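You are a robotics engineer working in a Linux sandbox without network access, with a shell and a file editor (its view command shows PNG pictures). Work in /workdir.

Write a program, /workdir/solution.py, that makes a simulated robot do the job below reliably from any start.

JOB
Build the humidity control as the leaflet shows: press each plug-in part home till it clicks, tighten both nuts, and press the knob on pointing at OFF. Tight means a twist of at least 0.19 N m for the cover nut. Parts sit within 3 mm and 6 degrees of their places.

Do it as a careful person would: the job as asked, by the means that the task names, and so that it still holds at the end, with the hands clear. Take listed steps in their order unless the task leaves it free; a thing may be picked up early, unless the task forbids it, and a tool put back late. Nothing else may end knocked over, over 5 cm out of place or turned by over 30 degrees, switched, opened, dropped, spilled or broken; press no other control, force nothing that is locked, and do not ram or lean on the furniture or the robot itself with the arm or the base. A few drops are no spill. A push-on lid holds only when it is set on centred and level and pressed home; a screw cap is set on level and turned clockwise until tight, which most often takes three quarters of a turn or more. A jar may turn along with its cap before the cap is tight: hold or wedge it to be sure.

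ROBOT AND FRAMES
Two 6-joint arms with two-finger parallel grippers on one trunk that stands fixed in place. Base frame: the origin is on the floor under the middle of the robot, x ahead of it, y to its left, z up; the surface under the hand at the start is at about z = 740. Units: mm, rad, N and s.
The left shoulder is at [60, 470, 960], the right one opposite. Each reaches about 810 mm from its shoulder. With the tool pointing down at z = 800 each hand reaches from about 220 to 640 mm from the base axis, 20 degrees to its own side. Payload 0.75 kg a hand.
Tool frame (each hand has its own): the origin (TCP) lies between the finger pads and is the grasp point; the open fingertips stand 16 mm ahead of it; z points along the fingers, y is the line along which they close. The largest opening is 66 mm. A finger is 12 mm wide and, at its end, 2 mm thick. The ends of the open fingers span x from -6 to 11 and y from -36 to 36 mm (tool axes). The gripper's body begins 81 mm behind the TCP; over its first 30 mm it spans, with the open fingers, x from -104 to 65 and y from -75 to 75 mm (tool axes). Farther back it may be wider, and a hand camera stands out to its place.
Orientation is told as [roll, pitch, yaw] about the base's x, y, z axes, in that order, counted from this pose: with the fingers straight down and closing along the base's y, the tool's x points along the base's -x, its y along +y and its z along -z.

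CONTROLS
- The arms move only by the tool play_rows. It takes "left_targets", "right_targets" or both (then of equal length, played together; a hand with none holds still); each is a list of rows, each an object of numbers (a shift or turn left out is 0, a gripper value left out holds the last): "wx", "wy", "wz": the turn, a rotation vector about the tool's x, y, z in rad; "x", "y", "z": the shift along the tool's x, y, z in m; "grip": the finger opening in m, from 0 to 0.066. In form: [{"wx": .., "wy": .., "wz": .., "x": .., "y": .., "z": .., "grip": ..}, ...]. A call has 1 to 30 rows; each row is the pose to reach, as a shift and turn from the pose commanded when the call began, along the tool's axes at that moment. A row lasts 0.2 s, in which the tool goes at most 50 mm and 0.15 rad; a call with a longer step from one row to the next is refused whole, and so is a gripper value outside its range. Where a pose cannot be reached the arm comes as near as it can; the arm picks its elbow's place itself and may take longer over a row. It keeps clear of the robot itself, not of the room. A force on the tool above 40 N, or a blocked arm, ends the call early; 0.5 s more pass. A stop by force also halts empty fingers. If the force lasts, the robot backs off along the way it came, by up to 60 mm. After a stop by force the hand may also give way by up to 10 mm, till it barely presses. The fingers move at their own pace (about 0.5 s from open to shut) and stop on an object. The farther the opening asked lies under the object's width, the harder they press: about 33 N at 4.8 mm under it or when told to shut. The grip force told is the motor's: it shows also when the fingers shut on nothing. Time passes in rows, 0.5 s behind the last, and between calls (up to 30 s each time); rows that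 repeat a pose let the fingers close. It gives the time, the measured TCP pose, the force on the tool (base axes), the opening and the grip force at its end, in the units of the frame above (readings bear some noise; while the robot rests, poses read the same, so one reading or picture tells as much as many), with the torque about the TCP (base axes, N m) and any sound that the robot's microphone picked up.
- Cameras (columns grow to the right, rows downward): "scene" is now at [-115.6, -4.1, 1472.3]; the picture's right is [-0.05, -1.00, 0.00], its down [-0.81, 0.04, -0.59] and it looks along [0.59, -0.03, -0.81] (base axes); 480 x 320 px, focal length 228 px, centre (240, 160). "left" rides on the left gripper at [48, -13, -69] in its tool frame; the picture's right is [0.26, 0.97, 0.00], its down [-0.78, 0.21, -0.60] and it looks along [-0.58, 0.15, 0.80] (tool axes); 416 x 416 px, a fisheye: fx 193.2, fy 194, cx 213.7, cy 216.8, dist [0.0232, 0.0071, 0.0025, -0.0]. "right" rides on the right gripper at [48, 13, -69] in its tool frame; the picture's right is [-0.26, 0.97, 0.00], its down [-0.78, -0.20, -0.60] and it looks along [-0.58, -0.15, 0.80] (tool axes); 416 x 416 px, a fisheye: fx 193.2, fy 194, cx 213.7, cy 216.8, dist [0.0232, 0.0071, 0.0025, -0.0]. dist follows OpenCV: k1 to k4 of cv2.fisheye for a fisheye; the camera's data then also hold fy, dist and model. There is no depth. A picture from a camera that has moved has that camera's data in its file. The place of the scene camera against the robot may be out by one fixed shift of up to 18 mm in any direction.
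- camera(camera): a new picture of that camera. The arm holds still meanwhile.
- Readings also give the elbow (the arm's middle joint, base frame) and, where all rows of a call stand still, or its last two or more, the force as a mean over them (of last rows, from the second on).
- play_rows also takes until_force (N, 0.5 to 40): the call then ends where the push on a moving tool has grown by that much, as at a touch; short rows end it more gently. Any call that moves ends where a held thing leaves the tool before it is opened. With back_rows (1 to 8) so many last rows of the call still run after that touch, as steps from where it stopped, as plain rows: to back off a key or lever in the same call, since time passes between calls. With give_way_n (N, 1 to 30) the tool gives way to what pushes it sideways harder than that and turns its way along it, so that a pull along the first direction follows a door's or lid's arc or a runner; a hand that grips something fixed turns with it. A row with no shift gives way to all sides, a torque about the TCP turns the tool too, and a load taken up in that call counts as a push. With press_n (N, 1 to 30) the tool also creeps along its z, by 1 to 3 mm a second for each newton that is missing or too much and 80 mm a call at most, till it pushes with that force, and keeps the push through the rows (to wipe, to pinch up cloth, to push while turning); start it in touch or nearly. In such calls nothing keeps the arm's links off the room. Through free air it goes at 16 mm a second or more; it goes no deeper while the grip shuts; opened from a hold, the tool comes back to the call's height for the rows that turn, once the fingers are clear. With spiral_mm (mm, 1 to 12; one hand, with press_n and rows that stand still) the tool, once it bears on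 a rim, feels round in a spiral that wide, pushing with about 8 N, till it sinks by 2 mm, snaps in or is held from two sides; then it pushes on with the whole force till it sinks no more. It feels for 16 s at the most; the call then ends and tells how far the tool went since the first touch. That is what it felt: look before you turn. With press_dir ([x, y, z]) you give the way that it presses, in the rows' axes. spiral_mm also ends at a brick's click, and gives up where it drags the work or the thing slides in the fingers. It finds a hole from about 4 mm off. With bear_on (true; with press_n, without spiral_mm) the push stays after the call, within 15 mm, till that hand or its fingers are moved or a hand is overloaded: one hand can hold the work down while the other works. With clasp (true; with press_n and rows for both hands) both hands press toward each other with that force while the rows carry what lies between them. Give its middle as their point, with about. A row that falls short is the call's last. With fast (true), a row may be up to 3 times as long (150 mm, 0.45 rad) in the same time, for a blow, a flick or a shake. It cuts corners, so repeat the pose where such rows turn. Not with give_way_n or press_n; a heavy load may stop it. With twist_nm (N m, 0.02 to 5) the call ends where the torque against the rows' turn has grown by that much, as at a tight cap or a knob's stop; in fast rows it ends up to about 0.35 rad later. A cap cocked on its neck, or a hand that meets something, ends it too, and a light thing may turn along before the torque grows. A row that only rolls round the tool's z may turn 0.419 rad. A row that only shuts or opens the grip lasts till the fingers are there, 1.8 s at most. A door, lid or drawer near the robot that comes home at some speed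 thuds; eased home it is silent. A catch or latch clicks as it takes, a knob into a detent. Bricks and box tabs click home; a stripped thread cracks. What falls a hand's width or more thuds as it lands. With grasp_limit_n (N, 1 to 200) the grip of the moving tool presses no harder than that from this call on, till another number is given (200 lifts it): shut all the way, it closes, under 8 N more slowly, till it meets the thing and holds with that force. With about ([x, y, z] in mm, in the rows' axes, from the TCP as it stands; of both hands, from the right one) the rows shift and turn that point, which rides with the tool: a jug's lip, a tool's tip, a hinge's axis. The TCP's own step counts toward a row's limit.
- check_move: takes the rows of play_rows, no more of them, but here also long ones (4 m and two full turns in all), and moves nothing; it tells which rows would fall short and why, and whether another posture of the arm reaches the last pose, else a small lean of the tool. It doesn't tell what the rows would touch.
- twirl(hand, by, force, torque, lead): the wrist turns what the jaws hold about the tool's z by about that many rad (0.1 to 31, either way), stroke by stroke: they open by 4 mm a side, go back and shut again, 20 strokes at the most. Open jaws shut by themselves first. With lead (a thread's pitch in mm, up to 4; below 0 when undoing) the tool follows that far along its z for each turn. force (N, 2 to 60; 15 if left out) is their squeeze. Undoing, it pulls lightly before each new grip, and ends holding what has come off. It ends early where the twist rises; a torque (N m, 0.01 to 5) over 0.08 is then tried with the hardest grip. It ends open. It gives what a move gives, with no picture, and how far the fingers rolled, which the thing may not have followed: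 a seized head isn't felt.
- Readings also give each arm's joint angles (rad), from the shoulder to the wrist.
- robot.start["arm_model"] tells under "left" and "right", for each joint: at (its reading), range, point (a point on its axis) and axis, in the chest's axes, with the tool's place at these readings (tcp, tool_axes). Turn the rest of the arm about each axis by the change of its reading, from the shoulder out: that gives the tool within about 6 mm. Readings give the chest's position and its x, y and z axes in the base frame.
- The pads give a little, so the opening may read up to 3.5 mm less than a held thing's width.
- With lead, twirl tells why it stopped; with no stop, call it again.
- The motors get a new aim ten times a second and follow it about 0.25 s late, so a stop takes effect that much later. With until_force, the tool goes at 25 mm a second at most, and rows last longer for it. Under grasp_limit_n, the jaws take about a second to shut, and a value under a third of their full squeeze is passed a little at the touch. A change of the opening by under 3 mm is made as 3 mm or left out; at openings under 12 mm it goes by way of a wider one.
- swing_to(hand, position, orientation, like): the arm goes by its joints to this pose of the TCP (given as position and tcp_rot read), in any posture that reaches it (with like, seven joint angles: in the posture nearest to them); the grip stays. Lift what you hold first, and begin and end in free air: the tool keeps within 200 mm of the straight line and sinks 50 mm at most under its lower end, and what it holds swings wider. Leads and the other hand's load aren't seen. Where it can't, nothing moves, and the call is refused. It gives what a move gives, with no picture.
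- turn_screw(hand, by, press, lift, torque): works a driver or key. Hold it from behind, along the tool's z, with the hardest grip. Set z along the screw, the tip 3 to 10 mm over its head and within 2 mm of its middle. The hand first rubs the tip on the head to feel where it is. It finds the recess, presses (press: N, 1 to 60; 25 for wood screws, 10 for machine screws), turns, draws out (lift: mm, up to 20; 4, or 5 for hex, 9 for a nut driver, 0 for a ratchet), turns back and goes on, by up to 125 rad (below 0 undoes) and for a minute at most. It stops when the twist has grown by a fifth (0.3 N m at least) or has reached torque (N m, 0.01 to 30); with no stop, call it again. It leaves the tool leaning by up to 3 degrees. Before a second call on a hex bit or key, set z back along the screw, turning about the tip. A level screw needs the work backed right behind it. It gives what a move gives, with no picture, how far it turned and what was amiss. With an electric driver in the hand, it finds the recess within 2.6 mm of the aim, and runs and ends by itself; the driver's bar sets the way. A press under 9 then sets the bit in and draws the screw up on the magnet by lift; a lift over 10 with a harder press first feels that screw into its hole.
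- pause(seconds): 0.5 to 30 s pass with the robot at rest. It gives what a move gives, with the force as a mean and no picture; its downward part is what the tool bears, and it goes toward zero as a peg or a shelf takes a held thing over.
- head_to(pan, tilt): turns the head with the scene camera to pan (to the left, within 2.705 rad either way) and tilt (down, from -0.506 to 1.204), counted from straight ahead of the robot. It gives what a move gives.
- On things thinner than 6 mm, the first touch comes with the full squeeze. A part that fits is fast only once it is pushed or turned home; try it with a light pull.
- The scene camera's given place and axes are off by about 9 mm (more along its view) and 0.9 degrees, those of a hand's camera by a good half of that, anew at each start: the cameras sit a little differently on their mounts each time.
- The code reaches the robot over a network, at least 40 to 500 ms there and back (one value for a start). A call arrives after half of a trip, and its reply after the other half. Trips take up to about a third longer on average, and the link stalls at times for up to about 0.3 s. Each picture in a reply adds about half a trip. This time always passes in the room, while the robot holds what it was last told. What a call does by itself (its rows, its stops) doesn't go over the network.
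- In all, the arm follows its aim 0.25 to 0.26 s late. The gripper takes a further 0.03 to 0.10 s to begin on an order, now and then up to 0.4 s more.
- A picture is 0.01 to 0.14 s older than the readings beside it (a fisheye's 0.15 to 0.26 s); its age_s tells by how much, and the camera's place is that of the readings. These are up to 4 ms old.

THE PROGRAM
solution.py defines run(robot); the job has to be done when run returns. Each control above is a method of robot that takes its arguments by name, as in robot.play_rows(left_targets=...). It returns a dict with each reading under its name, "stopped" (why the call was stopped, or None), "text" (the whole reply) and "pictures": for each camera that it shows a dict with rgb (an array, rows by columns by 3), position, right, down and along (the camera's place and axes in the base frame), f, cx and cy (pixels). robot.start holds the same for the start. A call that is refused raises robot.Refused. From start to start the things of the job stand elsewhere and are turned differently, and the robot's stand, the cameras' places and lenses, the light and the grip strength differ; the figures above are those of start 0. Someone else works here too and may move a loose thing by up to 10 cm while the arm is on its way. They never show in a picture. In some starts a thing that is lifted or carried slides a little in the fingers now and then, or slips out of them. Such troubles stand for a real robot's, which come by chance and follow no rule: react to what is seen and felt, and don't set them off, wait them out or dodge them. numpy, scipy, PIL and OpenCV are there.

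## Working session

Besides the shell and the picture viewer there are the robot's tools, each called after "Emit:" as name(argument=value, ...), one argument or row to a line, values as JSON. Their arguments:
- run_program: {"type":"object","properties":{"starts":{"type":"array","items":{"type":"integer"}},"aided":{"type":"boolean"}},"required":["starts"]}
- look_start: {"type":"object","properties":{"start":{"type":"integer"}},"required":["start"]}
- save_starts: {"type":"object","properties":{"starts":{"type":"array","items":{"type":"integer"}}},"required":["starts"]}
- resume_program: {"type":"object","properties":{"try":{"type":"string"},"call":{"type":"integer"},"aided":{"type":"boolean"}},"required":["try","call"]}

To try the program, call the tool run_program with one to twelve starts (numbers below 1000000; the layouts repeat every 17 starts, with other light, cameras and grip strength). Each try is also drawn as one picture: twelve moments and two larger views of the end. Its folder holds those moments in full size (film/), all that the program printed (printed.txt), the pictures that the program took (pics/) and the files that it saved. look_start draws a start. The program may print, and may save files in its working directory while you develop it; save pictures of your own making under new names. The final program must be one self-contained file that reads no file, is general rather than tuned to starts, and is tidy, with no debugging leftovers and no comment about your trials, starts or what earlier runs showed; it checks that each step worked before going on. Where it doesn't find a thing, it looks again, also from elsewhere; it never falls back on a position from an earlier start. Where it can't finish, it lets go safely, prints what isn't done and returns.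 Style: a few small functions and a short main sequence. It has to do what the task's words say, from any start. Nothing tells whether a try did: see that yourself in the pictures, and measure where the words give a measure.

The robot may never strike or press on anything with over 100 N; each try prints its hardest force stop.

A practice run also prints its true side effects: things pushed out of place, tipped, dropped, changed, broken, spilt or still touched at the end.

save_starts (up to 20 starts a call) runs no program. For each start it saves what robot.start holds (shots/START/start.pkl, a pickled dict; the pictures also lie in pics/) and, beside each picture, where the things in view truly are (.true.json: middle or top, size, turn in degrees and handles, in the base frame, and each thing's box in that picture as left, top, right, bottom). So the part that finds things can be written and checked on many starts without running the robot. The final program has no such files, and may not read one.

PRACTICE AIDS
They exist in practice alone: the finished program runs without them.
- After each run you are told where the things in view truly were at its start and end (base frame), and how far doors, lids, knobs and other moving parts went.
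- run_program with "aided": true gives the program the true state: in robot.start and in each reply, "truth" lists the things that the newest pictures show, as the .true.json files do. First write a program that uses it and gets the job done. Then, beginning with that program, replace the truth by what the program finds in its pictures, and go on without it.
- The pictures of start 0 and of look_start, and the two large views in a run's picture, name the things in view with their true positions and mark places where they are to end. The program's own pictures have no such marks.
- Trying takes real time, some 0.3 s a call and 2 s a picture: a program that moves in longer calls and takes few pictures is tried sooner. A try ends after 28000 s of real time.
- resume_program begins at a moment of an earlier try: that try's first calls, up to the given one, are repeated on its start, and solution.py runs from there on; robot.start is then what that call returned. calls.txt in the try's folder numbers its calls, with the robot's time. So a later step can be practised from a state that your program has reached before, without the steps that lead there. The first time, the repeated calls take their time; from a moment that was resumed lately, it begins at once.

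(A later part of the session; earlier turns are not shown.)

```bash
cd /workdir; wc -l src/*.py; cat src/a_geometry.py src/b_models.py
```

```text
  198 src/a_geometry.py
  105 src/b_models.py
  169 src/c_vision.py
  100 src/d_kinematics.py
  151 src/e_arm.py
   93 src/f_parts.py
  204 src/g_plan.py
  190 src/h_search.py
  252 src/i_bench.py
  257 src/j_moves.py
  128 src/k_job.py
 1847 total
import contextlib
import itertools

import cv2
import numpy as np
from scipy.spatial import ConvexHull
from scipy.spatial.transform import Rotation

X, Y, Z = np.eye(3)


# ---------------------------------------------------------------- poses (4 x 4 matrices, mm)

def unit(v):
    return v / np.maximum(np.linalg.norm(v, axis=-1, keepdims=True), 1e-12)


def turn(vector):
    return Rotation.from_rotvec(np.array(vector, float)).as_matrix()


def turn_vector(matrix):
    return Rotation.from_matrix(matrix).as_rotvec()


def pose(place=(0, 0, 0), axes=np.eye(3)):
    result = np.zeros(np.broadcast_shapes(np.shape(place)[:-1], np.shape(axes)[:-2]) + (4, 4))
    result[..., :3, :3], result[..., :3, 3], result[..., 3, 3] = axes, place, 1
    return result


def inverse(p):
    back = np.swapaxes(p[..., :3, :3], -1, -2)
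    return pose(-(back @ p[..., :3, 3:])[..., 0], back)


def apply(p, points):
    points = np.asarray(points, float)
    return points @ np.swapaxes(p[..., :3, :3], -1, -2) + (p[..., None, :3, 3] if points.ndim > 1 else p[..., :3, 3])


def shifted(p, shift):
    return pose(shift) @ p


def twisted(p, twist, pivot=None):
    """The pose turned by twist[3:] about the pivot (its own origin if none) and shifted by twist[:3]."""
    pivot = p[:3, 3] if pivot is None else pivot
    axes = turn(twist[3:])
    return pose(pivot - axes @ pivot + twist[:3], axes) @ p


def difference(goal, p):
    """The twist that takes p to the goal."""
    axes = goal[..., :3, :3] @ np.swapaxes(p[..., :3, :3], -1, -2)
    return np.concatenate([goal[..., :3, 3] - p[..., :3, 3], turn_vector(axes)], -1)


def distance(a, b):
    """How far two poses are apart, in mm and in degrees."""
    twist = difference(a, b)
    return np.linalg.norm(twist[..., :3], axis=-1), np.degrees(np.linalg.norm(twist[..., 3:], axis=-1))


def heading(vector):
    return np.arctan2(vector[1], vector[0])


def spread(mm, degrees):
    """Information matrix of a pose that is known this well; each figure is one value or one per axis."""
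    return np.diag(np.r_[np.broadcast_to(mm, 3), np.radians(np.broadcast_to(degrees, 3))] ** -2.0)


# ---------------------------------------------------------------- shapes made of convex solids

def box(x, y, z, colour):
    return np.array(list(itertools.product(x, y, z)), float), colour


def block(x, y, depth, width, z, colour):
    return box((x - depth / 2, x + depth / 2), (y - width / 2, y + width / 2), z, colour)


def disc(x, y, radius, z, colour, sides=16):
    angles = np.arange(sides) * 2 * np.pi / sides
    return np.array([(x + radius * np.cos(a), y + radius * np.sin(a), h) for h in z for a in angles]), colour


def frame(x, y, depth, width, wall, z, colour):
    """Four walls round a rectangular opening."""
    return ([block(x + s * (depth + wall) / 2, y, wall, width + 2 * wall, z, colour) for s in (-1, 1)]
            + [block(x, y + s * (width + wall) / 2, depth, wall, z, colour) for s in (-1, 1)])


def skin(solids, step):
    """Points about a step apart all over the solids' faces, and their corners."""
    points = []
    for corners, _ in solids:
        for a, b, c in corners[ConvexHull(corners).simplices]:
            count = int(2 * np.linalg.norm([b - a, c - b, a - c], axis=1).max() / step) + 1
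            u, v = np.array(np.tril_indices(count + 1))[..., None] / count
            points.append(a + u * (b - a) + v * (c - b))
    points = np.vstack(points)
    _, first = np.unique(np.round(points / step), axis=0, return_index=True)
    return np.vstack([points[first]] + [corners for corners, _ in solids])


class Shape:
    """Coloured convex solids, with points along their edges."""

    def __init__(self, solids, step=1.0):
        self.solids = solids
        self.colours = np.array([colour for _, colour in solids], float)
        self.corners = np.vstack([points for points, _ in solids])
        self.middles = np.array([(points.min(0) + points.max(0)) / 2 for points, _ in solids])
        self.radii = np.array([np.linalg.norm(p - m, axis=1).max() for (p, _), m in zip(solids, self.middles)])
        faces, edges, first = [], [], 0
        for points, _ in solids:
            planes, sides = self._hull(points)
            faces.append(planes)
            edges += [(first + a, first + b, n, m) for a, b, n, m in sides]
            first += len(points)
        self.is_box = np.array([len(planes) <= 6 for planes in faces])
        self.planes = np.tile(np.float32([0, 0, 0, -1]), (len(faces), max(map(len, faces)), 1))
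        for i, planes in enumerate(faces):
            self.planes[i, :len(planes)] = planes
        self._sample(*map(np.array, zip(*edges)), step)

    @staticmethod
    def _hull(points):
        hull = ConvexHull(points)
        alike = np.abs(hull.equations[:, None] - hull.equations).max(2) < 1e-4
        face = alike.argmax(1)
        sides = [(*np.delete(hull.simplices[i], k), hull.equations[i, :3], hull.equations[j, :3])
                 for i in range(len(face)) for k, j in enumerate(hull.neighbors[i]) if i < j and face[i] != face[j]]
        return hull.equations[np.unique(face)], sides

    def _sample(self, start, end, normal_a, normal_b, step):
        length = np.linalg.norm(self.corners[end] - self.corners[start], axis=1)
        count = np.round(length / step + 0.1).astype(int)
        edge = np.repeat(np.arange(len(count)), count)
        self.fraction = (np.arange(len(edge)) - np.repeat(np.cumsum(count) - count, count) + 0.5) / count[edge]
        self.start, self.end = start[edge], end[edge]
        along = self.corners[self.end] - self.corners[self.start]
        self.points = self.corners[self.start] + along * self.fraction[:, None]
        self.tangents = along / count[edge, None]
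        self.normal_a, self.normal_b = normal_a[edge], normal_b[edge]
        self.rounded = np.sum(self.normal_a * self.normal_b, 1) > 0.85
        self.rank = np.arange(len(edge)) * 0.618034 % 1

    def cast(self, origin, rays):
        """Distance, colour and normal of what each ray meets first (distance inf if nothing)."""
        to_middle = self.middles - origin
        along = np.float32(rays) @ np.float32(to_middle.T)
        outside = np.sum(to_middle ** 2, 1) - self.radii ** 2
        ray, solid = np.nonzero(along > np.where(outside > 0, np.sqrt(np.abs(outside)), -np.inf))
        depth, normals = np.full(len(ray), np.inf), np.zeros((len(ray), 3))
        height = np.float32(self.planes[..., :3] @ origin + self.planes[..., 3])
        for group, count in ((self.is_box[solid], 6), (~self.is_box[solid], self.planes.shape[1])):
            facing = self.planes[solid[group], :count, :3]
            slope = np.einsum("nkj,nj->nk", facing, np.float32(rays[ray[group]]))
            reach = -height[solid[group], :count] / np.where(slope == 0, 1e-9, slope)
            entries = np.where(slope < 0, reach, -np.inf)
            entry, leave = entries.max(1), np.where(slope >= 0, reach, np.inf).min(1)
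            depth[group] = np.where((entry <= leave) & (entry > 0), entry, np.inf)
            normals[group] = facing[np.arange(len(entry)), entries.argmax(1)]
        nearest = np.full(len(rays), np.inf)
        np.minimum.at(nearest, ray, depth)
        won = np.isfinite(depth) & (depth == nearest[ray])
        colour, normal = np.zeros((len(rays), 3)), np.zeros((len(rays), 3))
        colour[ray[won]], normal[ray[won]] = self.colours[solid[won]], normals[won]
        return nearest, colour, normal

    def facets(self, step):
        """For each colour of the surface: points about a step apart, and the area that each stands for, as a normal."""
        low, high, found = self.corners.min(0), self.corners.max(0), []
        counts = np.ceil((high - low) / step).astype(int)
        cells = low + (np.indices(counts).reshape(3, -1).T + 0.5) * (high - low) / counts
        for axis, side in itertools.product(range(3), (-1, 1)):
            origin = (low + high) / 2 + side * 3000 * np.eye(3)[axis]
            rays = unit(cells[cells[:, axis] == cells[0, axis]] - origin)
            depth, colour, normal = self.cast(origin, rays)
            area = np.prod(np.delete((high - low) / counts, axis)) * np.abs(normal[:, [axis]])
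            found.append(np.c_[colour, origin + rays * np.minimum(depth, 1e4)[:, None], normal * area][np.isfinite(depth)])
        colours, points, areas = np.split(np.float32(np.vstack(found)), 3, 1)
        return [(tuple(c), points[np.all(colours == c, 1)], areas[np.all(colours == c, 1)])
                for c in np.unique(colours, axis=0).astype(int).tolist() if tuple(c) != SLOT]


def cast(things, origin, rays):
    """Distance, colour, normal and index of the first of the (shape, pose) pairs that each ray meets."""
    depth, owner = np.full(len(rays), np.inf), np.full(len(rays), -1)
    colour, normal = np.zeros((len(rays), 3)), np.zeros((len(rays), 3))
    for i, (shape, at) in enumerate(things):
        d, c, n = shape.cast(apply(inverse(at), origin), rays @ at[:3, :3])
        nearer = d < depth
        depth[nearer], colour[nearer], normal[nearer], owner[nearer] = d[nearer], c[nearer], n[nearer] @ at[:3, :3].T, i
    return depth, colour, normal, owner


# ---------------------------------------------------------------- the kit and the gripper, as measured
# The working frame has its origin on top of the kit board's middle, x away from the robot and y to the left.
# Every part has its origin at the middle of its underside, and these same axes once it is fitted.

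WOOD, POCKET, TABLE_GREY, BOARD_GREEN = (190, 160, 113), (164, 124, 85), (140, 149, 148), (44, 92, 58)
WHITE, BLACK, SLOT, NAVY, SLATE = (220, 214, 200), (54, 52, 48), (65, 65, 62), (63, 72, 77), (72, 81, 86)
STEEL, BRASS, YELLOW = (140, 136, 132), (175, 138, 58), (228, 190, 52)
RED, PURPLE, GREEN, ORANGE = (205, 62, 54), (135, 84, 162), (80, 170, 98), (236, 134, 61)
BLUE, GREY = (62, 113, 184), (168, 171, 174)
BACKDROP = np.array([170.0, 160.0, 135.0])
LENS_CIRCLE = 222

TABLE_TOP, BOARD_SIZE, LEAFLET_FROM = -12, (320, 760), 215
CASE_PLACE, STAND_PLACE, PCB_LEVEL, COVER_LEVEL = (45, 0, 0), (70, 255, 8), 12, 7.5
STUDS, STUD_TOP, SOCKET_FLOOR, COVER_TOP, KNOB_LEVEL = (86, -86), 71, 3.6, 52, 64.5
SHAFT_DEPTH, THREAD, TIGHT, STROKE_OPENING = 10, 4, 0.21, 37
KNOB_HEIGHT, FOOT, FINGERTIP, PINCH = 19.8, 6, 15, np.array([3.7, 0, 13.5])

FUSE, SENSOR, RELAY, PLUG = (9, 22, 24), (14, 26, 32), (28, 22, 35), (13, 28, 26)
PLUG_INS = [("red fuse", FUSE, RED, (-2, 30)), ("purple fuse", FUSE, PURPLE, (-2, 60)),
            ("sensor", SENSOR, WHITE, (-4, -48)),
            ("first relay", RELAY, YELLOW, (36, -5)), ("second relay", RELAY, YELLOW, (36, -52)),
            ("green plug", PLUG, GREEN, (-43, 60)), ("orange plug", PLUG, ORANGE, (-43, 20)),
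            ("blue plug", PLUG, BLUE, (-43, -20)), ("grey plug", PLUG, GREY, (-43, -60))]
POCKETS = [(325, RELAY), (265, RELAY), (195, FUSE), (145, FUSE), (80, SENSOR),
           (-80, PLUG), (-140, PLUG), (-200, PLUG), (-260, PLUG)]


def kit_shape():
    solids = [block(0, 0, *BOARD_SIZE, (TABLE_TOP, 0), WOOD), block(-148.8, 0, 12.5, 120, (0, 0.1), WHITE)]
    for y, (depth, width, _) in POCKETS:
        solids += frame(-95, y, depth - 2.3, width - 2.3, 5.2, (0, 6), POCKET)
    for side in (-1, 1):
        solids.append(block(STAND_PLACE[0], STAND_PLACE[1] + side * 60, 130, 8, (0, STAND_PLACE[2]), POCKET))
        solids.append(block(CASE_PLACE[0], side * 106.3, 39.5, 11.8, (0, 5.5), NAVY))
        solids += [block(CASE_PLACE[0] + end * 71.4, side * 74.5, 11.8, 27.5, (0, 5.5), NAVY) for end in (-1, 1)]
    return Shape(solids)


def case_shape():
    solids = [block(0, 0, 129, 199, (0, 4), WHITE)] + frame(0, 0, 123.5, 193, 3.5, (0, 17.3), WHITE)
    for y in STUDS:
        solids += [disc(0, y, 4.2, (4, 54), BRASS), disc(0, y, 3.1, (54, STUD_TOP), BRASS)]
    return Shape(solids + [disc(x, y, 5, (4, PCB_LEVEL), WHITE) for x in (-48, 48) for y in (-80, 0, 80)])


def pcb_shape():
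    solids = [block(0, 0, 120, 190, (0, 1.5), BOARD_GREEN), block(37, 52, 29, 35, (1.5, 29), NAVY),
              disc(0, 0, 11, (1.5, 19.5), STEEL), disc(0, 0, 3, (19.5, 70), STEEL)]
    for _, size, colour, (x, y) in PLUG_INS:
        solids += frame(x, y, size[0] - 3.5, size[1] - 3.5, 2.4, (1.5, 9.2), BLACK if size == RELAY else colour)
    solids += [disc(0, y, 4.8, (1.5, 1.55), SLOT) for y in STUDS]
    return Shape(solids + [disc(x, y, 4, (1.5, 12.3), BLACK) for x, y in ((-24, 84), (32, -83.5), (45, -83.5))])


def plug_in_shape(size, colour):
    depth, width, height = size
    foot_colour = {FUSE: STEEL, RELAY: BLACK}.get(size, colour)
    foot = np.vstack([block(0, 0, depth - 4 - 2 * cut, width - 4 - 2 * cut, (1 - cut, FOOT), colour)[0] for cut in (0, 1)])
    solids = [block(0, 0, depth - 0.35, width - 0.35, (FOOT + 0.2, height - 0.15), colour), (foot, foot_colour)]
    if size == PLUG:
        solids += [block(0, y, depth - 0.3, 4.5, (10.3, 14.8), SLOT) for y in (-8, 0, 8)]
    if size == SENSOR:
        solids += [block(0, y, depth - 0.3, 1.6, (18, height - 0.1), SLOT) for y in (-8, -4, 0, 4, 8)]
    return Shape(solids, 0.5)


def cover_shape():
    top = (COVER_TOP, COVER_TOP + 0.05)
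    return Shape([block(0, 0, 138, 208, (0, COVER_TOP), WHITE), disc(0, 0, 24.3, (COVER_TOP, 63.2), WHITE, 24),
                  disc(0, 0, 4.1, (63, 63.25), BLACK, 12), block(-55, 0, 22, 200, top, NAVY)]
                 + [disc(0, y, 3.6, top, BLACK, 12) for y in STUDS])


def nut_shape():
    return Shape([disc(0, 0, 12.35, (3, 12.7), BRASS, 24), disc(0, 0, 7.3, (0, 3), BRASS),
                  disc(0, 0, 3.2, (-0.05, 12.75), BLACK, 12)], 0.5)


def knob_shape():
    return Shape([disc(0, 0, 15.6, (0, KNOB_HEIGHT), SLATE, 24),
                  box((-1.4, 1.4), (3, 15.2), (KNOB_HEIGHT, KNOB_HEIGHT + 0.6), WHITE)], 0.5)


def finger_solids(opening):
    """The wedges, and the knuckles behind them, in the tool's frame."""
    tip = [(x, y, FINGERTIP) for x in (-1.3, 8.7) for y in (0, 1.3)]
    wedge = np.array(tip + [(18.2, 5, -35), (18.4, 23.2, -35), (-26, 7, -55), (-26, 23, -55)])
    roll = disc(15.4, -48.5, 9.7, (5.3, 29.7), BLACK)[0][:, [0, 2, 1]]
    foot = box((-22, 16.2), (5.9, 29), (-85, -52), BLACK)[0]
    return [[((points + Y * opening / 2) * (1, side, 1), BLACK) for points in group for side in (-1, 1)]
            for group in ([wedge], [roll, foot])]


def palm_solids(camera):
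    """The rail, the motor, the wrist and the two camera housings, in the tool's frame."""
    return [box((-32, 22), (-76, 76), (-108, -81), BLACK), disc(0, 0, 48, (-225, -108), BLACK),
            box((-106, -30), (-24, 24), (-145, -92), BLACK), box((20, 67), camera[1] + np.array([-18, 18]), (-104, -62), BLACK)]


TABLE = Shape([block(100, 0, 1000, 1600, (-40, TABLE_TOP), TABLE_GREY)], 500)
KIT = kit_shape()
WALLS = Shape([box((LEAFLET_FROM - 3, 500), (-250, 250), (-12, 400), WHITE), box((-500, -345), (-700, 700), (-12, 400), BLACK)], 500)
```

```bash
cd /workdir; cat src/c_vision.py src/d_kinematics.py
```

```text
# ---------------------------------------------------------------- pictures, and fitting shapes to their edges

class View:
    """A picture with its lens, the camera's pose, and what hides parts of it (in the camera's frame)."""

    def __init__(self, picture):
        self.rgb = np.float32(picture["rgb"])
        self.smooth = cv2.GaussianBlur(self.rgb, (0, 0), 0.6)
        self.focal = np.array([picture["f"], picture.get("fy", picture["f"])])
        self.centre = np.array([picture["cx"], picture["cy"]])
        self.dist = picture["dist"] if picture.get("model") == "fisheye" else None
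        axes = np.array([picture["right"], picture["down"], picture["along"]]).T
        self.camera = pose(picture["position"], Rotation.from_matrix(axes).as_matrix())
        self.riders = []

    def _bulge(self, angle):
        return 1 + angle ** 2 * np.polyval(self.dist[::-1], angle ** 2)

    def project(self, points):
        local = apply(inverse(self.camera), points)
        if self.dist is None:
            scale = 1 / np.maximum(local[..., 2], 1e-3)
        else:
            radius = np.maximum(np.hypot(local[..., 0], local[..., 1]), 1e-9)
            angle = np.arctan2(radius, local[..., 2])
            scale = angle * self._bulge(angle) / radius
        return self.centre + self.focal * local[..., :2] * scale[..., None]

    def rays(self, pixels):
        flat = (pixels - self.centre) / self.focal
        if self.dist is None:
            return unit(np.c_[flat, np.ones(len(flat))]) @ self.camera[:3, :3].T
        angle = radius = np.maximum(np.linalg.norm(flat, axis=1), 1e-9)
        for _ in range(5):
            angle = radius / self._bulge(angle)
        return np.c_[flat * (np.sin(angle) / radius)[:, None], np.cos(angle)] @ self.camera[:3, :3].T

    def shows(self, pixels, border=4):
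        inside = np.all((pixels > border) & (pixels < np.array(self.rgb.shape[1::-1]) - 1 - border), -1)
        if self.dist is not None:
            inside &= np.linalg.norm(pixels - self.centre, axis=-1) < LENS_CIRCLE - border
        return inside

    def colours(self, pixels):
        return cv2.remap(self.smooth, np.float32(pixels), None, cv2.INTER_LINEAR, borderMode=cv2.BORDER_REPLICATE)

    def cast(self, things, pixels):
        things = things + [(shape, self.camera @ at) for shape, at in self.riders]
        return cast(things, self.camera[:3, 3], self.rays(pixels))


def lit(colour, normal):
    return colour * (0.5 + 0.5 * np.maximum(normal[:, 2:], -0.4))


def visible_edges(view, shape, at, others, spacing):
    """The edge points that should show: index, pixel, direction across, and the colour step to look for."""
    sight = shape.points - apply(inverse(at), view.camera[:3, 3])
    front_a, front_b = np.sum(sight * shape.normal_a, 1) < 0, np.sum(sight * shape.normal_b, 1) < 0
    index = np.flatnonzero(np.where(shape.rounded, front_a ^ front_b, front_a | front_b))
    pixels = view.project(apply(at, shape.points[index]))
    along = view.project(apply(at, shape.points[index] + shape.tangents[index])) - pixels
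    keep = view.shows(pixels) & (shape.rank[index] * spacing < np.linalg.norm(along, axis=1))
    index, pixels, across = index[keep], pixels[keep], unit(along[keep]) @ [[0, 1], [-1, 0]]
    probes = np.vstack([pixels + across * offset for offset in (-0.7, 0.7, 0)])
    depth, colour, normal, owner = (np.split(a, 3) for a in view.cast([(shape, at)] + others, probes))
    seen = depth[2] > np.linalg.norm(sight[index], axis=1) - 0.8
    seen &= np.all(np.isfinite(depth[:2]) | (not others), 0)
    before, after = (np.where(owner[k][:, None] < 0, BACKDROP, lit(colour[k], normal[k])) for k in (0, 1))
    same = np.all(colour[0] == colour[1], 1)
    seen &= ~same | (np.sum(normal[0] * normal[1], 1) < 0.8)
    either_way = same & (np.abs(normal[0][:, 2] - normal[1][:, 2]) < 0.4)
    mean = unit(before + after)
    step = after - before
    step = np.where(same[:, None], mean * np.where(np.sum(step * mean, 1, keepdims=True) < 0, -1, 1),
                    unit(step - 0.75 * mean * np.sum(step * mean, 1, keepdims=True)))
    return index[seen], pixels[seen], across[seen], step[seen], either_way[seen]


def edge_offsets(view, pixels, across, step, either_way, reach):
    """The three clearest colour steps across each edge point: how far off (px) and how clear (0 to 1)."""
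    offsets = np.arange(-reach - 1, reach + 1.1, 0.5)
    line = pixels[:, None] + across[:, None] * offsets[:, None]
    beside = (across @ [[0, 1], [-1, 0]])[:, None]
    profile = np.einsum("nsc,nc->ns", sum(view.colours(line + k * beside) for k in (-1, 0, 1)) / 3, step)
    slope = profile[:, 2:] - profile[:, :-2]
    slope = np.where(either_way[:, None], np.abs(slope), slope)
    left, middle, right = slope[:, :-2], slope[:, 1:-1], slope[:, 2:]
    peaks = np.where((middle > left) & (middle >= right) & view.shows(line[:, 2:-2], 2), np.maximum(middle, 0), 0)
    places = offsets[2:-2] + 0.25 * (right - left) / np.maximum(2 * middle - left - right, 1e-6)
    best = np.argsort(-peaks, 1)[:, :3 + int(reach) // 8]
    peaks = np.take_along_axis(peaks, best, 1)
    clear = peaks ** 2 / (peaks ** 2 + 3.0 ** 2 + 0.25 * peaks[:, :1] ** 2) * 1.25
    return np.where(peaks > 0, np.take_along_axis(places, best, 1), 0), clear


def edge_evidence(views, group, others, pivot, reach, spacing):
    """For the edge points of all views: their motion (px) per twist of the group, offsets and clearness."""
    found = []
    for view, (shape, at) in itertools.product(views, group):
        rest = others + [member for member in group if member[1] is not at]
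        index, pixels, across, step, either_way = visible_edges(view, shape, at, rest, spacing)
        if len(index):
            points = apply(at, shape.points[index])
            slide = np.stack([np.sum((view.project(points + 0.01 * axis) - pixels) * across, 1) / 0.01
                              for axis in (X, Y, Z)], 1)
            found.append((np.c_[slide, np.cross(points - pivot, slide)],
                          *edge_offsets(view, pixels, across, step, either_way, reach)))
    return [np.vstack(column) for column in zip(*found)]


def agreement(offsets, clear, moved, width):
    return clear * np.exp(-0.5 * ((offsets - moved[..., None]) / width) ** 2)


def best_guess(motion, offsets, clear, prior, drift, width):
    """The twist, of many drawn from the prior, under which most edge points fall on colour steps."""
    draws = np.random.default_rng(0).standard_normal((600, 6)) @ np.linalg.cholesky(np.linalg.inv(prior)).T
    draws[0] = drift
    some = slice(None, None, 1 + len(motion) // 400)
    votes = agreement(offsets[some], clear[some], (draws - drift) @ motion[some].T, width).max(2).sum(1)
    return draws[votes.argmax()] - drift


class Fit:
    """The small motion that best lays the edges of a group of (shape, pose) pairs on the views, and how well."""

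    def __init__(self, views, group, others, prior, reach, pivot, spacing=2.5):
        self.motion, self.score, self.count, self.information = np.eye(4), 0.0, 0, np.zeros((6, 6))
        drift = np.zeros(6)
        for r in [r for r in (reach, reach / 2, reach / 4, reach / 8) if r > 3.5] + [3, 2]:
            moved = [(shape, self.motion @ at) for shape, at in group]
            evidence = edge_evidence(views, moved, others, pivot + drift[:3], round(r), spacing)
            if not evidence:
                break
            twist = best_guess(*evidence, prior, drift, r / 5) if r == reach and r > 7 else np.zeros(6)
            twist = self._settle(*evidence, prior, drift, twist, np.geomspace(r / 2.5, max(r / 8, 0.6), 10))
            self.motion = twisted(self.motion, twist, pivot + drift[:3])
            drift = drift + twist
        self.pose = self.motion @ group[0][1]

    def _settle(self, motion, offsets, clear, prior, drift, twist, widths):
        for width in widths:
            moved = motion @ twist
            match = agreement(offsets, clear, moved, width)
            share = match / (match.sum(1, keepdims=True) + 0.3)
            trust = 1 / (max(width, 0.6) ** 2 * (1 + len(motion) / 150))
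            self.information = trust * (motion.T * share.sum(1)) @ motion
            pull = trust * motion.T @ np.sum(share * (offsets - moved[:, None]), 1)
            twist = twist + np.linalg.solve(self.information + prior, pull - prior @ (drift + twist))
        self.score, self.count = agreement(offsets, clear, motion @ twist, 0.8).max(1).mean(), len(motion)
        return twist


def locate(view, group, others, prior, reach, tries=1):
    """Set the view's camera to where the group's edges say it is."""
    expected, fits = view.camera, []
    draws = np.random.default_rng(1).multivariate_normal(np.zeros(6), np.linalg.inv(prior), tries)
    for draw in draws * (np.arange(tries) > 0)[:, None]:
        view.camera = twisted(expected, draw)
        fit = Fit([view], group, others, prior, reach, view.camera[:3, 3])
        fits.append((fit, inverse(fit.motion) @ view.camera))
        if fit.score > 0.6:
            break
    fit, camera = max(fits, key=lambda pair: pair[0].score)
    view.camera = camera if fit.score > 0.45 else expected
    return fit


# ---------------------------------------------------------------- an arm's joints, and how it differs from its readings

UPPER_ARM, FOREARM, HAND, ELBOW_SET = 305.8, 300.0, 199.7, 0.1963
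LOWEST = np.array([-3.054, -1.815, 0.36, -3.054, 0.2, -3.054])
HIGHEST = np.array([3.054, 1.2217, 3.107, 3.054, 2.199, 3.054])
STIFFNESS = np.array([100, 250, 290, 80, 80, 10])


def about(axis, angles):
    angles = np.asarray(angles)
    return turn(np.outer(angles, axis)).reshape(*angles.shape, 3, 3)


def forward(sign, joints):
    """Tool poses in the robot's frame for rows of joint angles; sign is 1 for the right arm, -1 for the left."""
    waist, shoulder, elbow, forearm, wrist, roll = np.moveaxis(joints, -1, 0)
    swung = about(Z, sign * waist)
    upper, lower = swung @ about(Y, shoulder + ELBOW_SET), swung @ about(Y, shoulder + elbow)
    axes = lower @ about(Z, sign * forearm) @ about(Y, wrist) @ about(Z, sign * roll)
    reach = UPPER_ARM * upper[..., 2] + FOREARM * lower[..., 2] + HAND * axes[..., 2]
    return pose(reach + (60, -470 * sign, 960), axes)


def backward(sign, tools):
    """Joint angles for tool poses in the robot's frame; out of reach, the elbow's angle is out of its range."""
    axes = tools[..., :3, :3]
    x, y, z = np.moveaxis(tools[..., :3, 3] - HAND * axes[..., 2] - (60, -470 * sign, 960), -1, 0)
    span = np.sqrt(x * x + y * y + z * z)
    waist = np.arctan2(y, x)
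    lift = np.arccos(np.clip((UPPER_ARM ** 2 + span ** 2 - FOREARM ** 2) / (2 * UPPER_ARM * span), -1, 1))
    bend = np.arccos(np.clip((span ** 2 - UPPER_ARM ** 2 - FOREARM ** 2) / (2 * UPPER_ARM * FOREARM), -1, 1))
    upper = np.arctan2(np.hypot(x, y), z) - lift
    cos, sin = np.cos(waist)[..., None], np.sin(waist)[..., None]
    out, side = cos * axes[..., 0, :] + sin * axes[..., 1, :], cos * axes[..., 1, :] - sin * axes[..., 0, :]
    cos, sin = np.cos(upper + bend)[..., None], np.sin(upper + bend)[..., None]
    below, along = cos * out - sin * axes[..., 2, :], sin * out + cos * axes[..., 2, :]
    return np.stack([sign * waist, upper - ELBOW_SET, bend + ELBOW_SET, sign * np.arctan2(side[..., 2], below[..., 2]),
                     np.arccos(np.clip(along[..., 2], -1, 1)), sign * np.arctan2(along[..., 1], -along[..., 0])], -1)


def jacobian(sign, joints):
    return difference(forward(sign, joints + 1e-5 * np.eye(6)), forward(sign, joints)).T / 1e-5


def slack(joints):
    """How far the joint nearest to an end of its range is from that end."""
    return np.minimum(joints - LOWEST, HIGHEST - joints).min(-1)


class Calibration:
    """An arm's true place against the kit board, its joint offsets and its camera's seat, learnt from pictures."""

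    def __init__(self, sign, base, mount):
        self.sign, self.given_base, self.given_mount = sign, base, mount
        self.prior = np.r_[25, 25, 8, 0.01, 0.01, 0.03, 0.01, 0.01, 0.015, 0.06, 0.04, 0.06,
                           5, 5, 5, 0.007, 0.007, 0.007] ** -2.0
        self.values, self.covariance = np.zeros(18), np.diag(1 / self.prior)
        self.sightings = []
        self.base, self.offsets, self.mount = self._unpack(self.values)

    def _unpack(self, values):
        return twisted(self.given_base, values[:6], np.zeros(3)), values[6:12], twisted(self.given_mount, values[12:])

    def tool(self, joints):
        return self.base @ forward(self.sign, joints + self.offsets)

    def joints(self, tools):
        return backward(self.sign, inverse(self.base) @ tools) - self.offsets

    def _cameras(self, values, joints):
        """Camera poses: against the kit board for a row of joint angles, against the fingers for a row of NaN."""
        base, offsets, mount = self._unpack(values)
        tools = base @ forward(self.sign, np.nan_to_num(joints) + offsets)
        return np.where(np.isnan(joints[:, :1, None]), mount, tools @ mount)

    def _linear(self, joints):
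        cameras = self._cameras(self.values, joints)
        nudged = [difference(self._cameras(self.values + 1e-5 * step, joints), cameras) for step in np.eye(18)]
        return cameras, np.stack(nudged, -1) / 1e-5

    def expect(self, joints):
        """The camera's pose at these joint angles, and the information matrix of that."""
        cameras, slopes = self._linear(joints[None])
        return cameras[0], np.linalg.inv(slopes[0] @ self.covariance @ slopes[0].T + np.linalg.inv(spread(0.5, 0.12)))

    def learn(self, joints, camera, information):
        trust = np.linalg.inv(np.linalg.inv(information + spread(100, 30)) + np.linalg.inv(spread(0.4, 0.1)))
        self.sightings.append((joints, camera, trust))
        joints, seen, trust = map(np.array, zip(*self.sightings))
        for first in (True, False, False):
            cameras, slopes = self._linear(joints)
            misses = difference(seen, cameras)
            weights = 1 / (1 + np.einsum("ni,nij,nj->n", misses, trust, misses) / 20)
            weights[-1] = 1 if first else weights[-1]
            pulls = weights[:, None, None] * slopes.transpose(0, 2, 1) @ trust
            self.covariance = np.linalg.inv((pulls @ slopes).sum(0) + np.diag(self.prior))
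            self.values = self.values + self.covariance @ (np.einsum("nki,ni->k", pulls, misses) - self.prior * self.values)
        self.base, self.offsets, self.mount = self._unpack(self.values)
```

```bash
cd /workdir; cat src/e_arm.py src/f_parts.py
```

```text
# ---------------------------------------------------------------- moving an arm

class Setback(Exception):
    """A step did not go as planned."""


class Arm:
    """One arm. Its joints are soft and stick, so each is aimed past its goal."""

    def __init__(self, robot, name, kit):
        self.robot, self.name, self.sign = robot, name, 1 if name == "right" else -1
        self.heard = ""
        self.read(robot.start)
        self.seat = inverse(forward(self.sign, self.joints)) @ View(robot.start["pictures"][name]).camera
        self.model = Calibration(self.sign, inverse(kit), self.seat)
        self.hand, self.drift = Hand(self.seat[:3, 3]), np.eye(4)
        self.aim = self.joints
        self.load = self.hold = self.first_hold = self.width = None

    @property
    def tool(self):
        return self.drift @ self.model.tool(self.joints)

    @property
    def shoulder(self):
        return apply(self.model.base, (60, -470 * self.sign, 960))

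    def joints_for(self, tools):
        return self.model.joints(inverse(self.drift) @ tools)

    def read(self, reply):
        self.reply, self.opening = reply, reply[self.name + "_opening"]
        self.heard += reply.get("heard", "")
        self.force = np.array(reply.get(self.name + "_mean force", reply[self.name + "_contact_force"]))
        self.joints = np.delete(reply[self.name + "_joint angles"], 2)
        axes = Rotation.from_euler("xyz", reply[self.name + "_tcp_rot"]).as_matrix() * (-1, 1, -1)
        self.refine(pose(reply[self.name + "_position"], axes), 0.0005)

    def order(self, control, **arguments):
        try:
            self.read(control(**arguments))
        except self.robot.Refused as refusal:
            raise Setback(f"the {self.name} arm refused: {refusal}") from None

    def refine(self, tool, joint_error):
        """Sharpen the coarse joint readings with the reading of the tool's pose."""
        slopes = jacobian(self.sign, self.joints)
        pulls = slopes.T @ spread(0.1, 0.07)
        miss = difference(tool, forward(self.sign, self.joints))
        self.joints = self.joints + np.linalg.solve(pulls @ slopes + np.eye(6) / joint_error ** 2, pulls @ miss)

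    def play(self, aims, grips=None, **options):
        """Play rows of aimed joint angles, each with a finger opening if grips are given."""
        for first in range(0, len(aims), 30):
            batch = np.array(aims[first:first + 30])
            steps = inverse(forward(self.sign, self.aim)) @ forward(self.sign, batch)
            table = np.c_[steps[:, :3, 3] / 1000, turn_vector(steps[:, :3, :3])]
            if grips is not None:
                table = np.c_[table, np.clip(np.broadcast_to(grips, len(aims))[first:first + 30], 0, 66) / 1000]
            rows = [dict(zip(("x", "y", "z", "wx", "wy", "wz", "grip"), row)) for row in table.tolist()]
            self.order(self.robot.play_rows, **{self.name + "_targets": rows}, **options)
            self.aim = batch[-1]
            if self.reply["stopped"]:
                self.aim = self.joints
                raise Setback(f"the {self.name} arm was stopped: {self.reply['stopped']}")
            if "out of reach" in self.reply["text"]:
                self.resume()
                raise Setback(f"the {self.name} arm fell short")

    def between(self, start, end, pace):
        """Joint angles up to the end, so that the tool goes at most pace mm, or 1/300 of that in rad, a row."""
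        tools = forward(self.sign, np.linspace(start, end, 21))
        mm, degrees = distance(tools[1:], tools[:-1])
        count = int(np.ceil(20 * max(mm.max(), 300 * np.radians(degrees.max()), 1e-6) / pace))
        return list(np.linspace(start, end, count + 1)[1:])

    def strain(self, joints, force):
        """How far the joints give when the load is pushed straight down with that force."""
        slopes = jacobian(self.sign, joints)
        lever = forward(self.sign, joints)[:3, :3] @ self.hold[:3, 3]
        return -force * (slopes[2] + np.cross(lever, Z) @ slopes[3:]) / 1000 / STIFFNESS

    def leads(self, joints):
        """How far the aim has to lie ahead of each joint, at the least, to move it backward and forward."""
        out = np.hypot(*(forward(self.sign, joints)[:2, 3] - (60, -470 * self.sign))) / 700
        friction = np.array([[-3, -36 * out, -11, -3, -6, -3], [2, -10 * out, -4, 2, 0, 2]]) / 1000
        return friction + (self.strain(joints, -self.load.weight) if self.load else 0)

    def sweep(self, route, pace=36, grip=None, **options):
        """Go briskly through a list of joint angles."""
        aims = [self.aim] + [np.minimum(joints + self.leads(joints).mean(0), HIGHEST - 0.002) for joints in route]
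        self.play([row for a, b in zip(aims, aims[1:]) for row in self.between(a, b, pace)], grip, **options)

    def resume(self):
        """Aim the arm at where it is, by its joints, so that its aim is known exactly again."""
        aim = np.minimum(self.joints + self.leads(self.joints).mean(0), HIGHEST - 0.002)
        tool = forward(self.sign, aim)
        angles = Rotation.from_matrix(tool[:3, :3] * (-1, 1, -1)).as_euler("xyz")
        self.order(self.robot.swing_to, hand=self.name, position=tool[:3, 3].tolist(), orientation=angles.tolist(),
                   like=np.insert(aim, 2, 0).tolist())
        self.aim = aim

    def way_to(self, tool):
        """The joint motion toward a pose nearby; small errors are left to the joints that stick least."""
        size = np.abs(difference(tool, self.tool) * (1, 1, 1, 200, 200, 200)).max()
        damping, way = np.diag(((0.002 + 0.003 * size) * np.array([1, 1, 0.7, 2, 2, 2])) ** -2), np.zeros(6)
        for _ in range(3):
            slopes = np.kron(np.eye(2), self.model.base[:3, :3]) @ jacobian(self.sign, self.joints + way + self.model.offsets)
            pulls = slopes.T @ spread((0.25, 0.25, 0.6), 0.4)
            miss = difference(tool, self.drift @ self.model.tool(self.joints + way))
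            way = way + np.linalg.solve(pulls @ slopes + damping, pulls @ miss - damping @ way)
        return way

    def step(self, tool, pace=4, grip=None):
        """Go slowly to a pose nearby."""
        way, lead = self.way_to(tool), self.aim - self.joints
        if slack(self.joints + way) < -0.1:
            raise Setback(f"the {self.name} arm cannot reach there")
        backward_lead, forward_lead = self.leads(self.joints)
        lead = np.select([way < -0.001, way > 0.001], [np.minimum(lead, backward_lead), np.maximum(lead, forward_lead)], lead)
        aims = np.minimum(self.between(self.joints + lead, self.joints + way + lead, pace), HIGHEST - 0.002)
        self.play(self.between(self.aim, aims[0], 30) + list(aims[1:]), grip)

    def settle(self, tool, within=1.0, tries=4, leeway=1):
        """Step to a pose till it is within so many mm and degrees, and in height within leeway times as many mm."""
        for _ in range(tries):
            miss = difference(tool, self.tool) * (1, 1, 1 / leeway, 57, 57, 57)
            if np.linalg.norm(miss.reshape(2, 3), axis=1).max() < within:
                break
            self.step(tool)

    def push(self, force, tool=None):
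        """Push the load straight down with that force, from where it is or from a pose of the tool nearby."""
        way = self.strain(self.joints, force) + (0 if tool is None else self.way_to(tool))
        leads = self.leads(self.joints)
        aim = np.minimum(self.joints + way + np.select([way < -0.005, way > 0.005], leads, leads.mean(0)), HIGHEST - 0.002)
        self.play(self.between(self.aim, aim, 4 if 0 < force < 5 else 10) + [aim] * 4)

    def bear_down(self, aims, force, **options):
        self.play(aims, press_n=force, press_dir=(-forward(self.sign, self.aim)[2, :3]).tolist(), **options)

    def seek(self, width):
        """Bear down lightly and feel round for a hole."""
        with contextlib.suppress(Setback):
            self.bear_down([self.aim] * 3, 8, spiral_mm=width)
        self.resume()

    def grip(self, opening, force=200):
        self.play([self.aim] * 2, opening, grasp_limit_n=force)


# ---------------------------------------------------------------- the parts, and the ways to hold them

def grasps(pinches, leans):
    """Tool poses, widths and costs for (closing axis, width, point, cost) pinches, leaning about that axis."""
    tools, widths, costs = [], [], []
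    for closing, width, point, cost in pinches:
        down = -X if abs(closing[2]) > 0.5 else -Z
        along = about(closing, np.radians(leans)) @ down
        axes = np.stack([np.cross(closing, along), np.broadcast_to(closing, along.shape), along], -1)
        tools += list(pose(point - axes @ PINCH, axes))
        widths, costs = widths + [width] * len(leans), costs + [cost] * len(leans)
    return np.array(tools), np.array(widths), np.array(costs)


def round_pinches(diameter, height, cost=0.0, count=24):
    return [(axes[:, 0], diameter, Z * height, cost) for axes in about(Z, np.arange(count) * 2 * np.pi / count)]


class Part:
    """A part: its shape and colour, how it can be held and can lie, where it belongs, and where it is."""

    def __init__(self, name, shape, colour, ways, rests, twins, seat, rise=45, weight=0.0):
        self.name, self.shape, self.colour, self.rise, self.weight = name, shape, colour, rise, weight
        self.grasps, self.widths, self.costs = ways
        self.middle = (shape.corners.min(0) + shape.corners.max(0)) / 2
        self.size = np.ptp(shape.corners, axis=0)
        self.small = bool(self.size.max() < 50)
        self.round = self.small and twins != 2
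        self.rests = turn(np.radians(rests))
        self.twins = pose(axes=about(Z, np.arange(twins) * 2 * np.pi / twins))
        self.skin = skin(shape.solids[:2], 3 if self.small else 6)
        self.underside = self.skin[self.skin[:, 2] < 2]
        self.facets = shape.facets(self.size.max() / 7 if self.small else 12)
        self.seat, self.pose, self.information, self.fitted = pose(CASE_PLACE) @ seat, None, None, False
        self.misses = []

    @property
    def centre(self):
        return apply(self.pose, self.middle)

    @property
    def flipped(self):
        return self.pose @ pose(2 * self.middle * (0, 1, 1), turn(X * np.pi))

    def is_seated(self, above=2.5):
        """Whether the part is at its seat, or at most so far above it."""
        miss = difference(self.pose, self.seat @ self.twins)
        askew = np.linalg.norm(miss[:, 3:] * (1, 1, len(self.twins) < 3), axis=1).min()
        return np.hypot(*miss[0, :2]) < 2.5 and -2.5 < miss[0, 2] < above and askew < np.radians(5.5)

    def face(self, direction):
        """The normal of the part's side that is nearest to a direction, both in its own frame."""
        flat = len(self.twins) == 2 or abs(direction[2]) > 0.7
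        return unit(direction * (np.abs(direction) == np.abs(direction).max() if flat else (1, 1, 0)))

    def squeezed(self, hold):
        """The pose in the tool's frame that the part takes when the fingers shut on it."""
        hold = twisted(hold, np.r_[0, 0, 0, np.cross(hold[:3, :3] @ self.face(hold[1, :3]), Y)], PINCH)
        return shifted(hold, -Y * apply(hold, self.middle)[1])

    def resting(self, axes, x, y, level):
        """Poses with these axes, the middle over x and y and the lowest corner at that level."""
        place = -axes @ self.middle + (x, y, 0)
        place[..., 2] = level - (axes[..., 2, :] @ self.shape.corners.T).min(-1)
        return pose(place, axes)


def plug_in(name, size, colour, socket):
    depth, width, height = size
    spots = [(Y, width, X * off, abs(off) / 5) for off in (0, 2.5, -2.5, 6, -6, 9.5, -9.5) if abs(off) < max(depth / 2 - 4, 3)]
    spots += [(X, depth, Y * off, 0.3 + abs(off) / 5) for off in (0, 6, -6) if size == RELAY or not off]
    pinches = [(side * axis, across, Z * level + off, cost + extra) for side in (-1, 1) for axis, across, off, cost in spots
               for level, extra in ((height - 10, 0), (height - 5, 0.6))]
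    pinches += [(side * Z, height, Z * height / 2, 1) for side in (-1, 1)]
    rests = [(0, 0, 0), (0, 90, 0), (90, 0, 0), (180, 0, 0)]
    return Part(name, plug_in_shape(size, colour), colour, grasps(pinches, np.arange(-180, 180, 5)), rests, 2,
                pose((*socket, PCB_LEVEL + SOCKET_FLOOR)))


def all_parts():
    upright, leans = [(0, 0, 0)], np.arange(-80, 81, 5)
    pinches = [pinch for size in ((22, 7, 0), (22, 11, 1), (6, 32, 1), (6, 52, 2)) for pinch in round_pinches(*size)]
    pcb = Part("circuit board", pcb_shape(), BOARD_GREEN, grasps(pinches, leans), upright, 1, pose(Z * PCB_LEVEL), 70, 0.6)
    pinches = round_pinches(48.6, 56.5) + round_pinches(48.6, 59, 2.5)
    cover = Part("cover", cover_shape(), WHITE, grasps(pinches, leans), upright, 1, pose(Z * COVER_LEVEL), 90, 2.3)
    nuts = [Part(f"{side} nut", nut_shape(), BRASS, grasps(round_pinches(24.7, 8), np.arange(-180, 180, 10)),
                 upright + [(90, 0, 0), (180, 0, 0)], 24, pose((0, y, COVER_LEVEL + COVER_TOP)))
            for side, y in zip(("left", "right"), STUDS)]
    knob = Part("knob", knob_shape(), SLATE, grasps(round_pinches(31.2, 11), np.arange(-180, 180, 10)),
                upright + [(90, 0, 0), (180, 0, 0)], 1, pose(Z * (COVER_LEVEL + KNOB_LEVEL)))
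    return pcb, [plug_in(*row) for row in PLUG_INS], cover, nuts, knob
```

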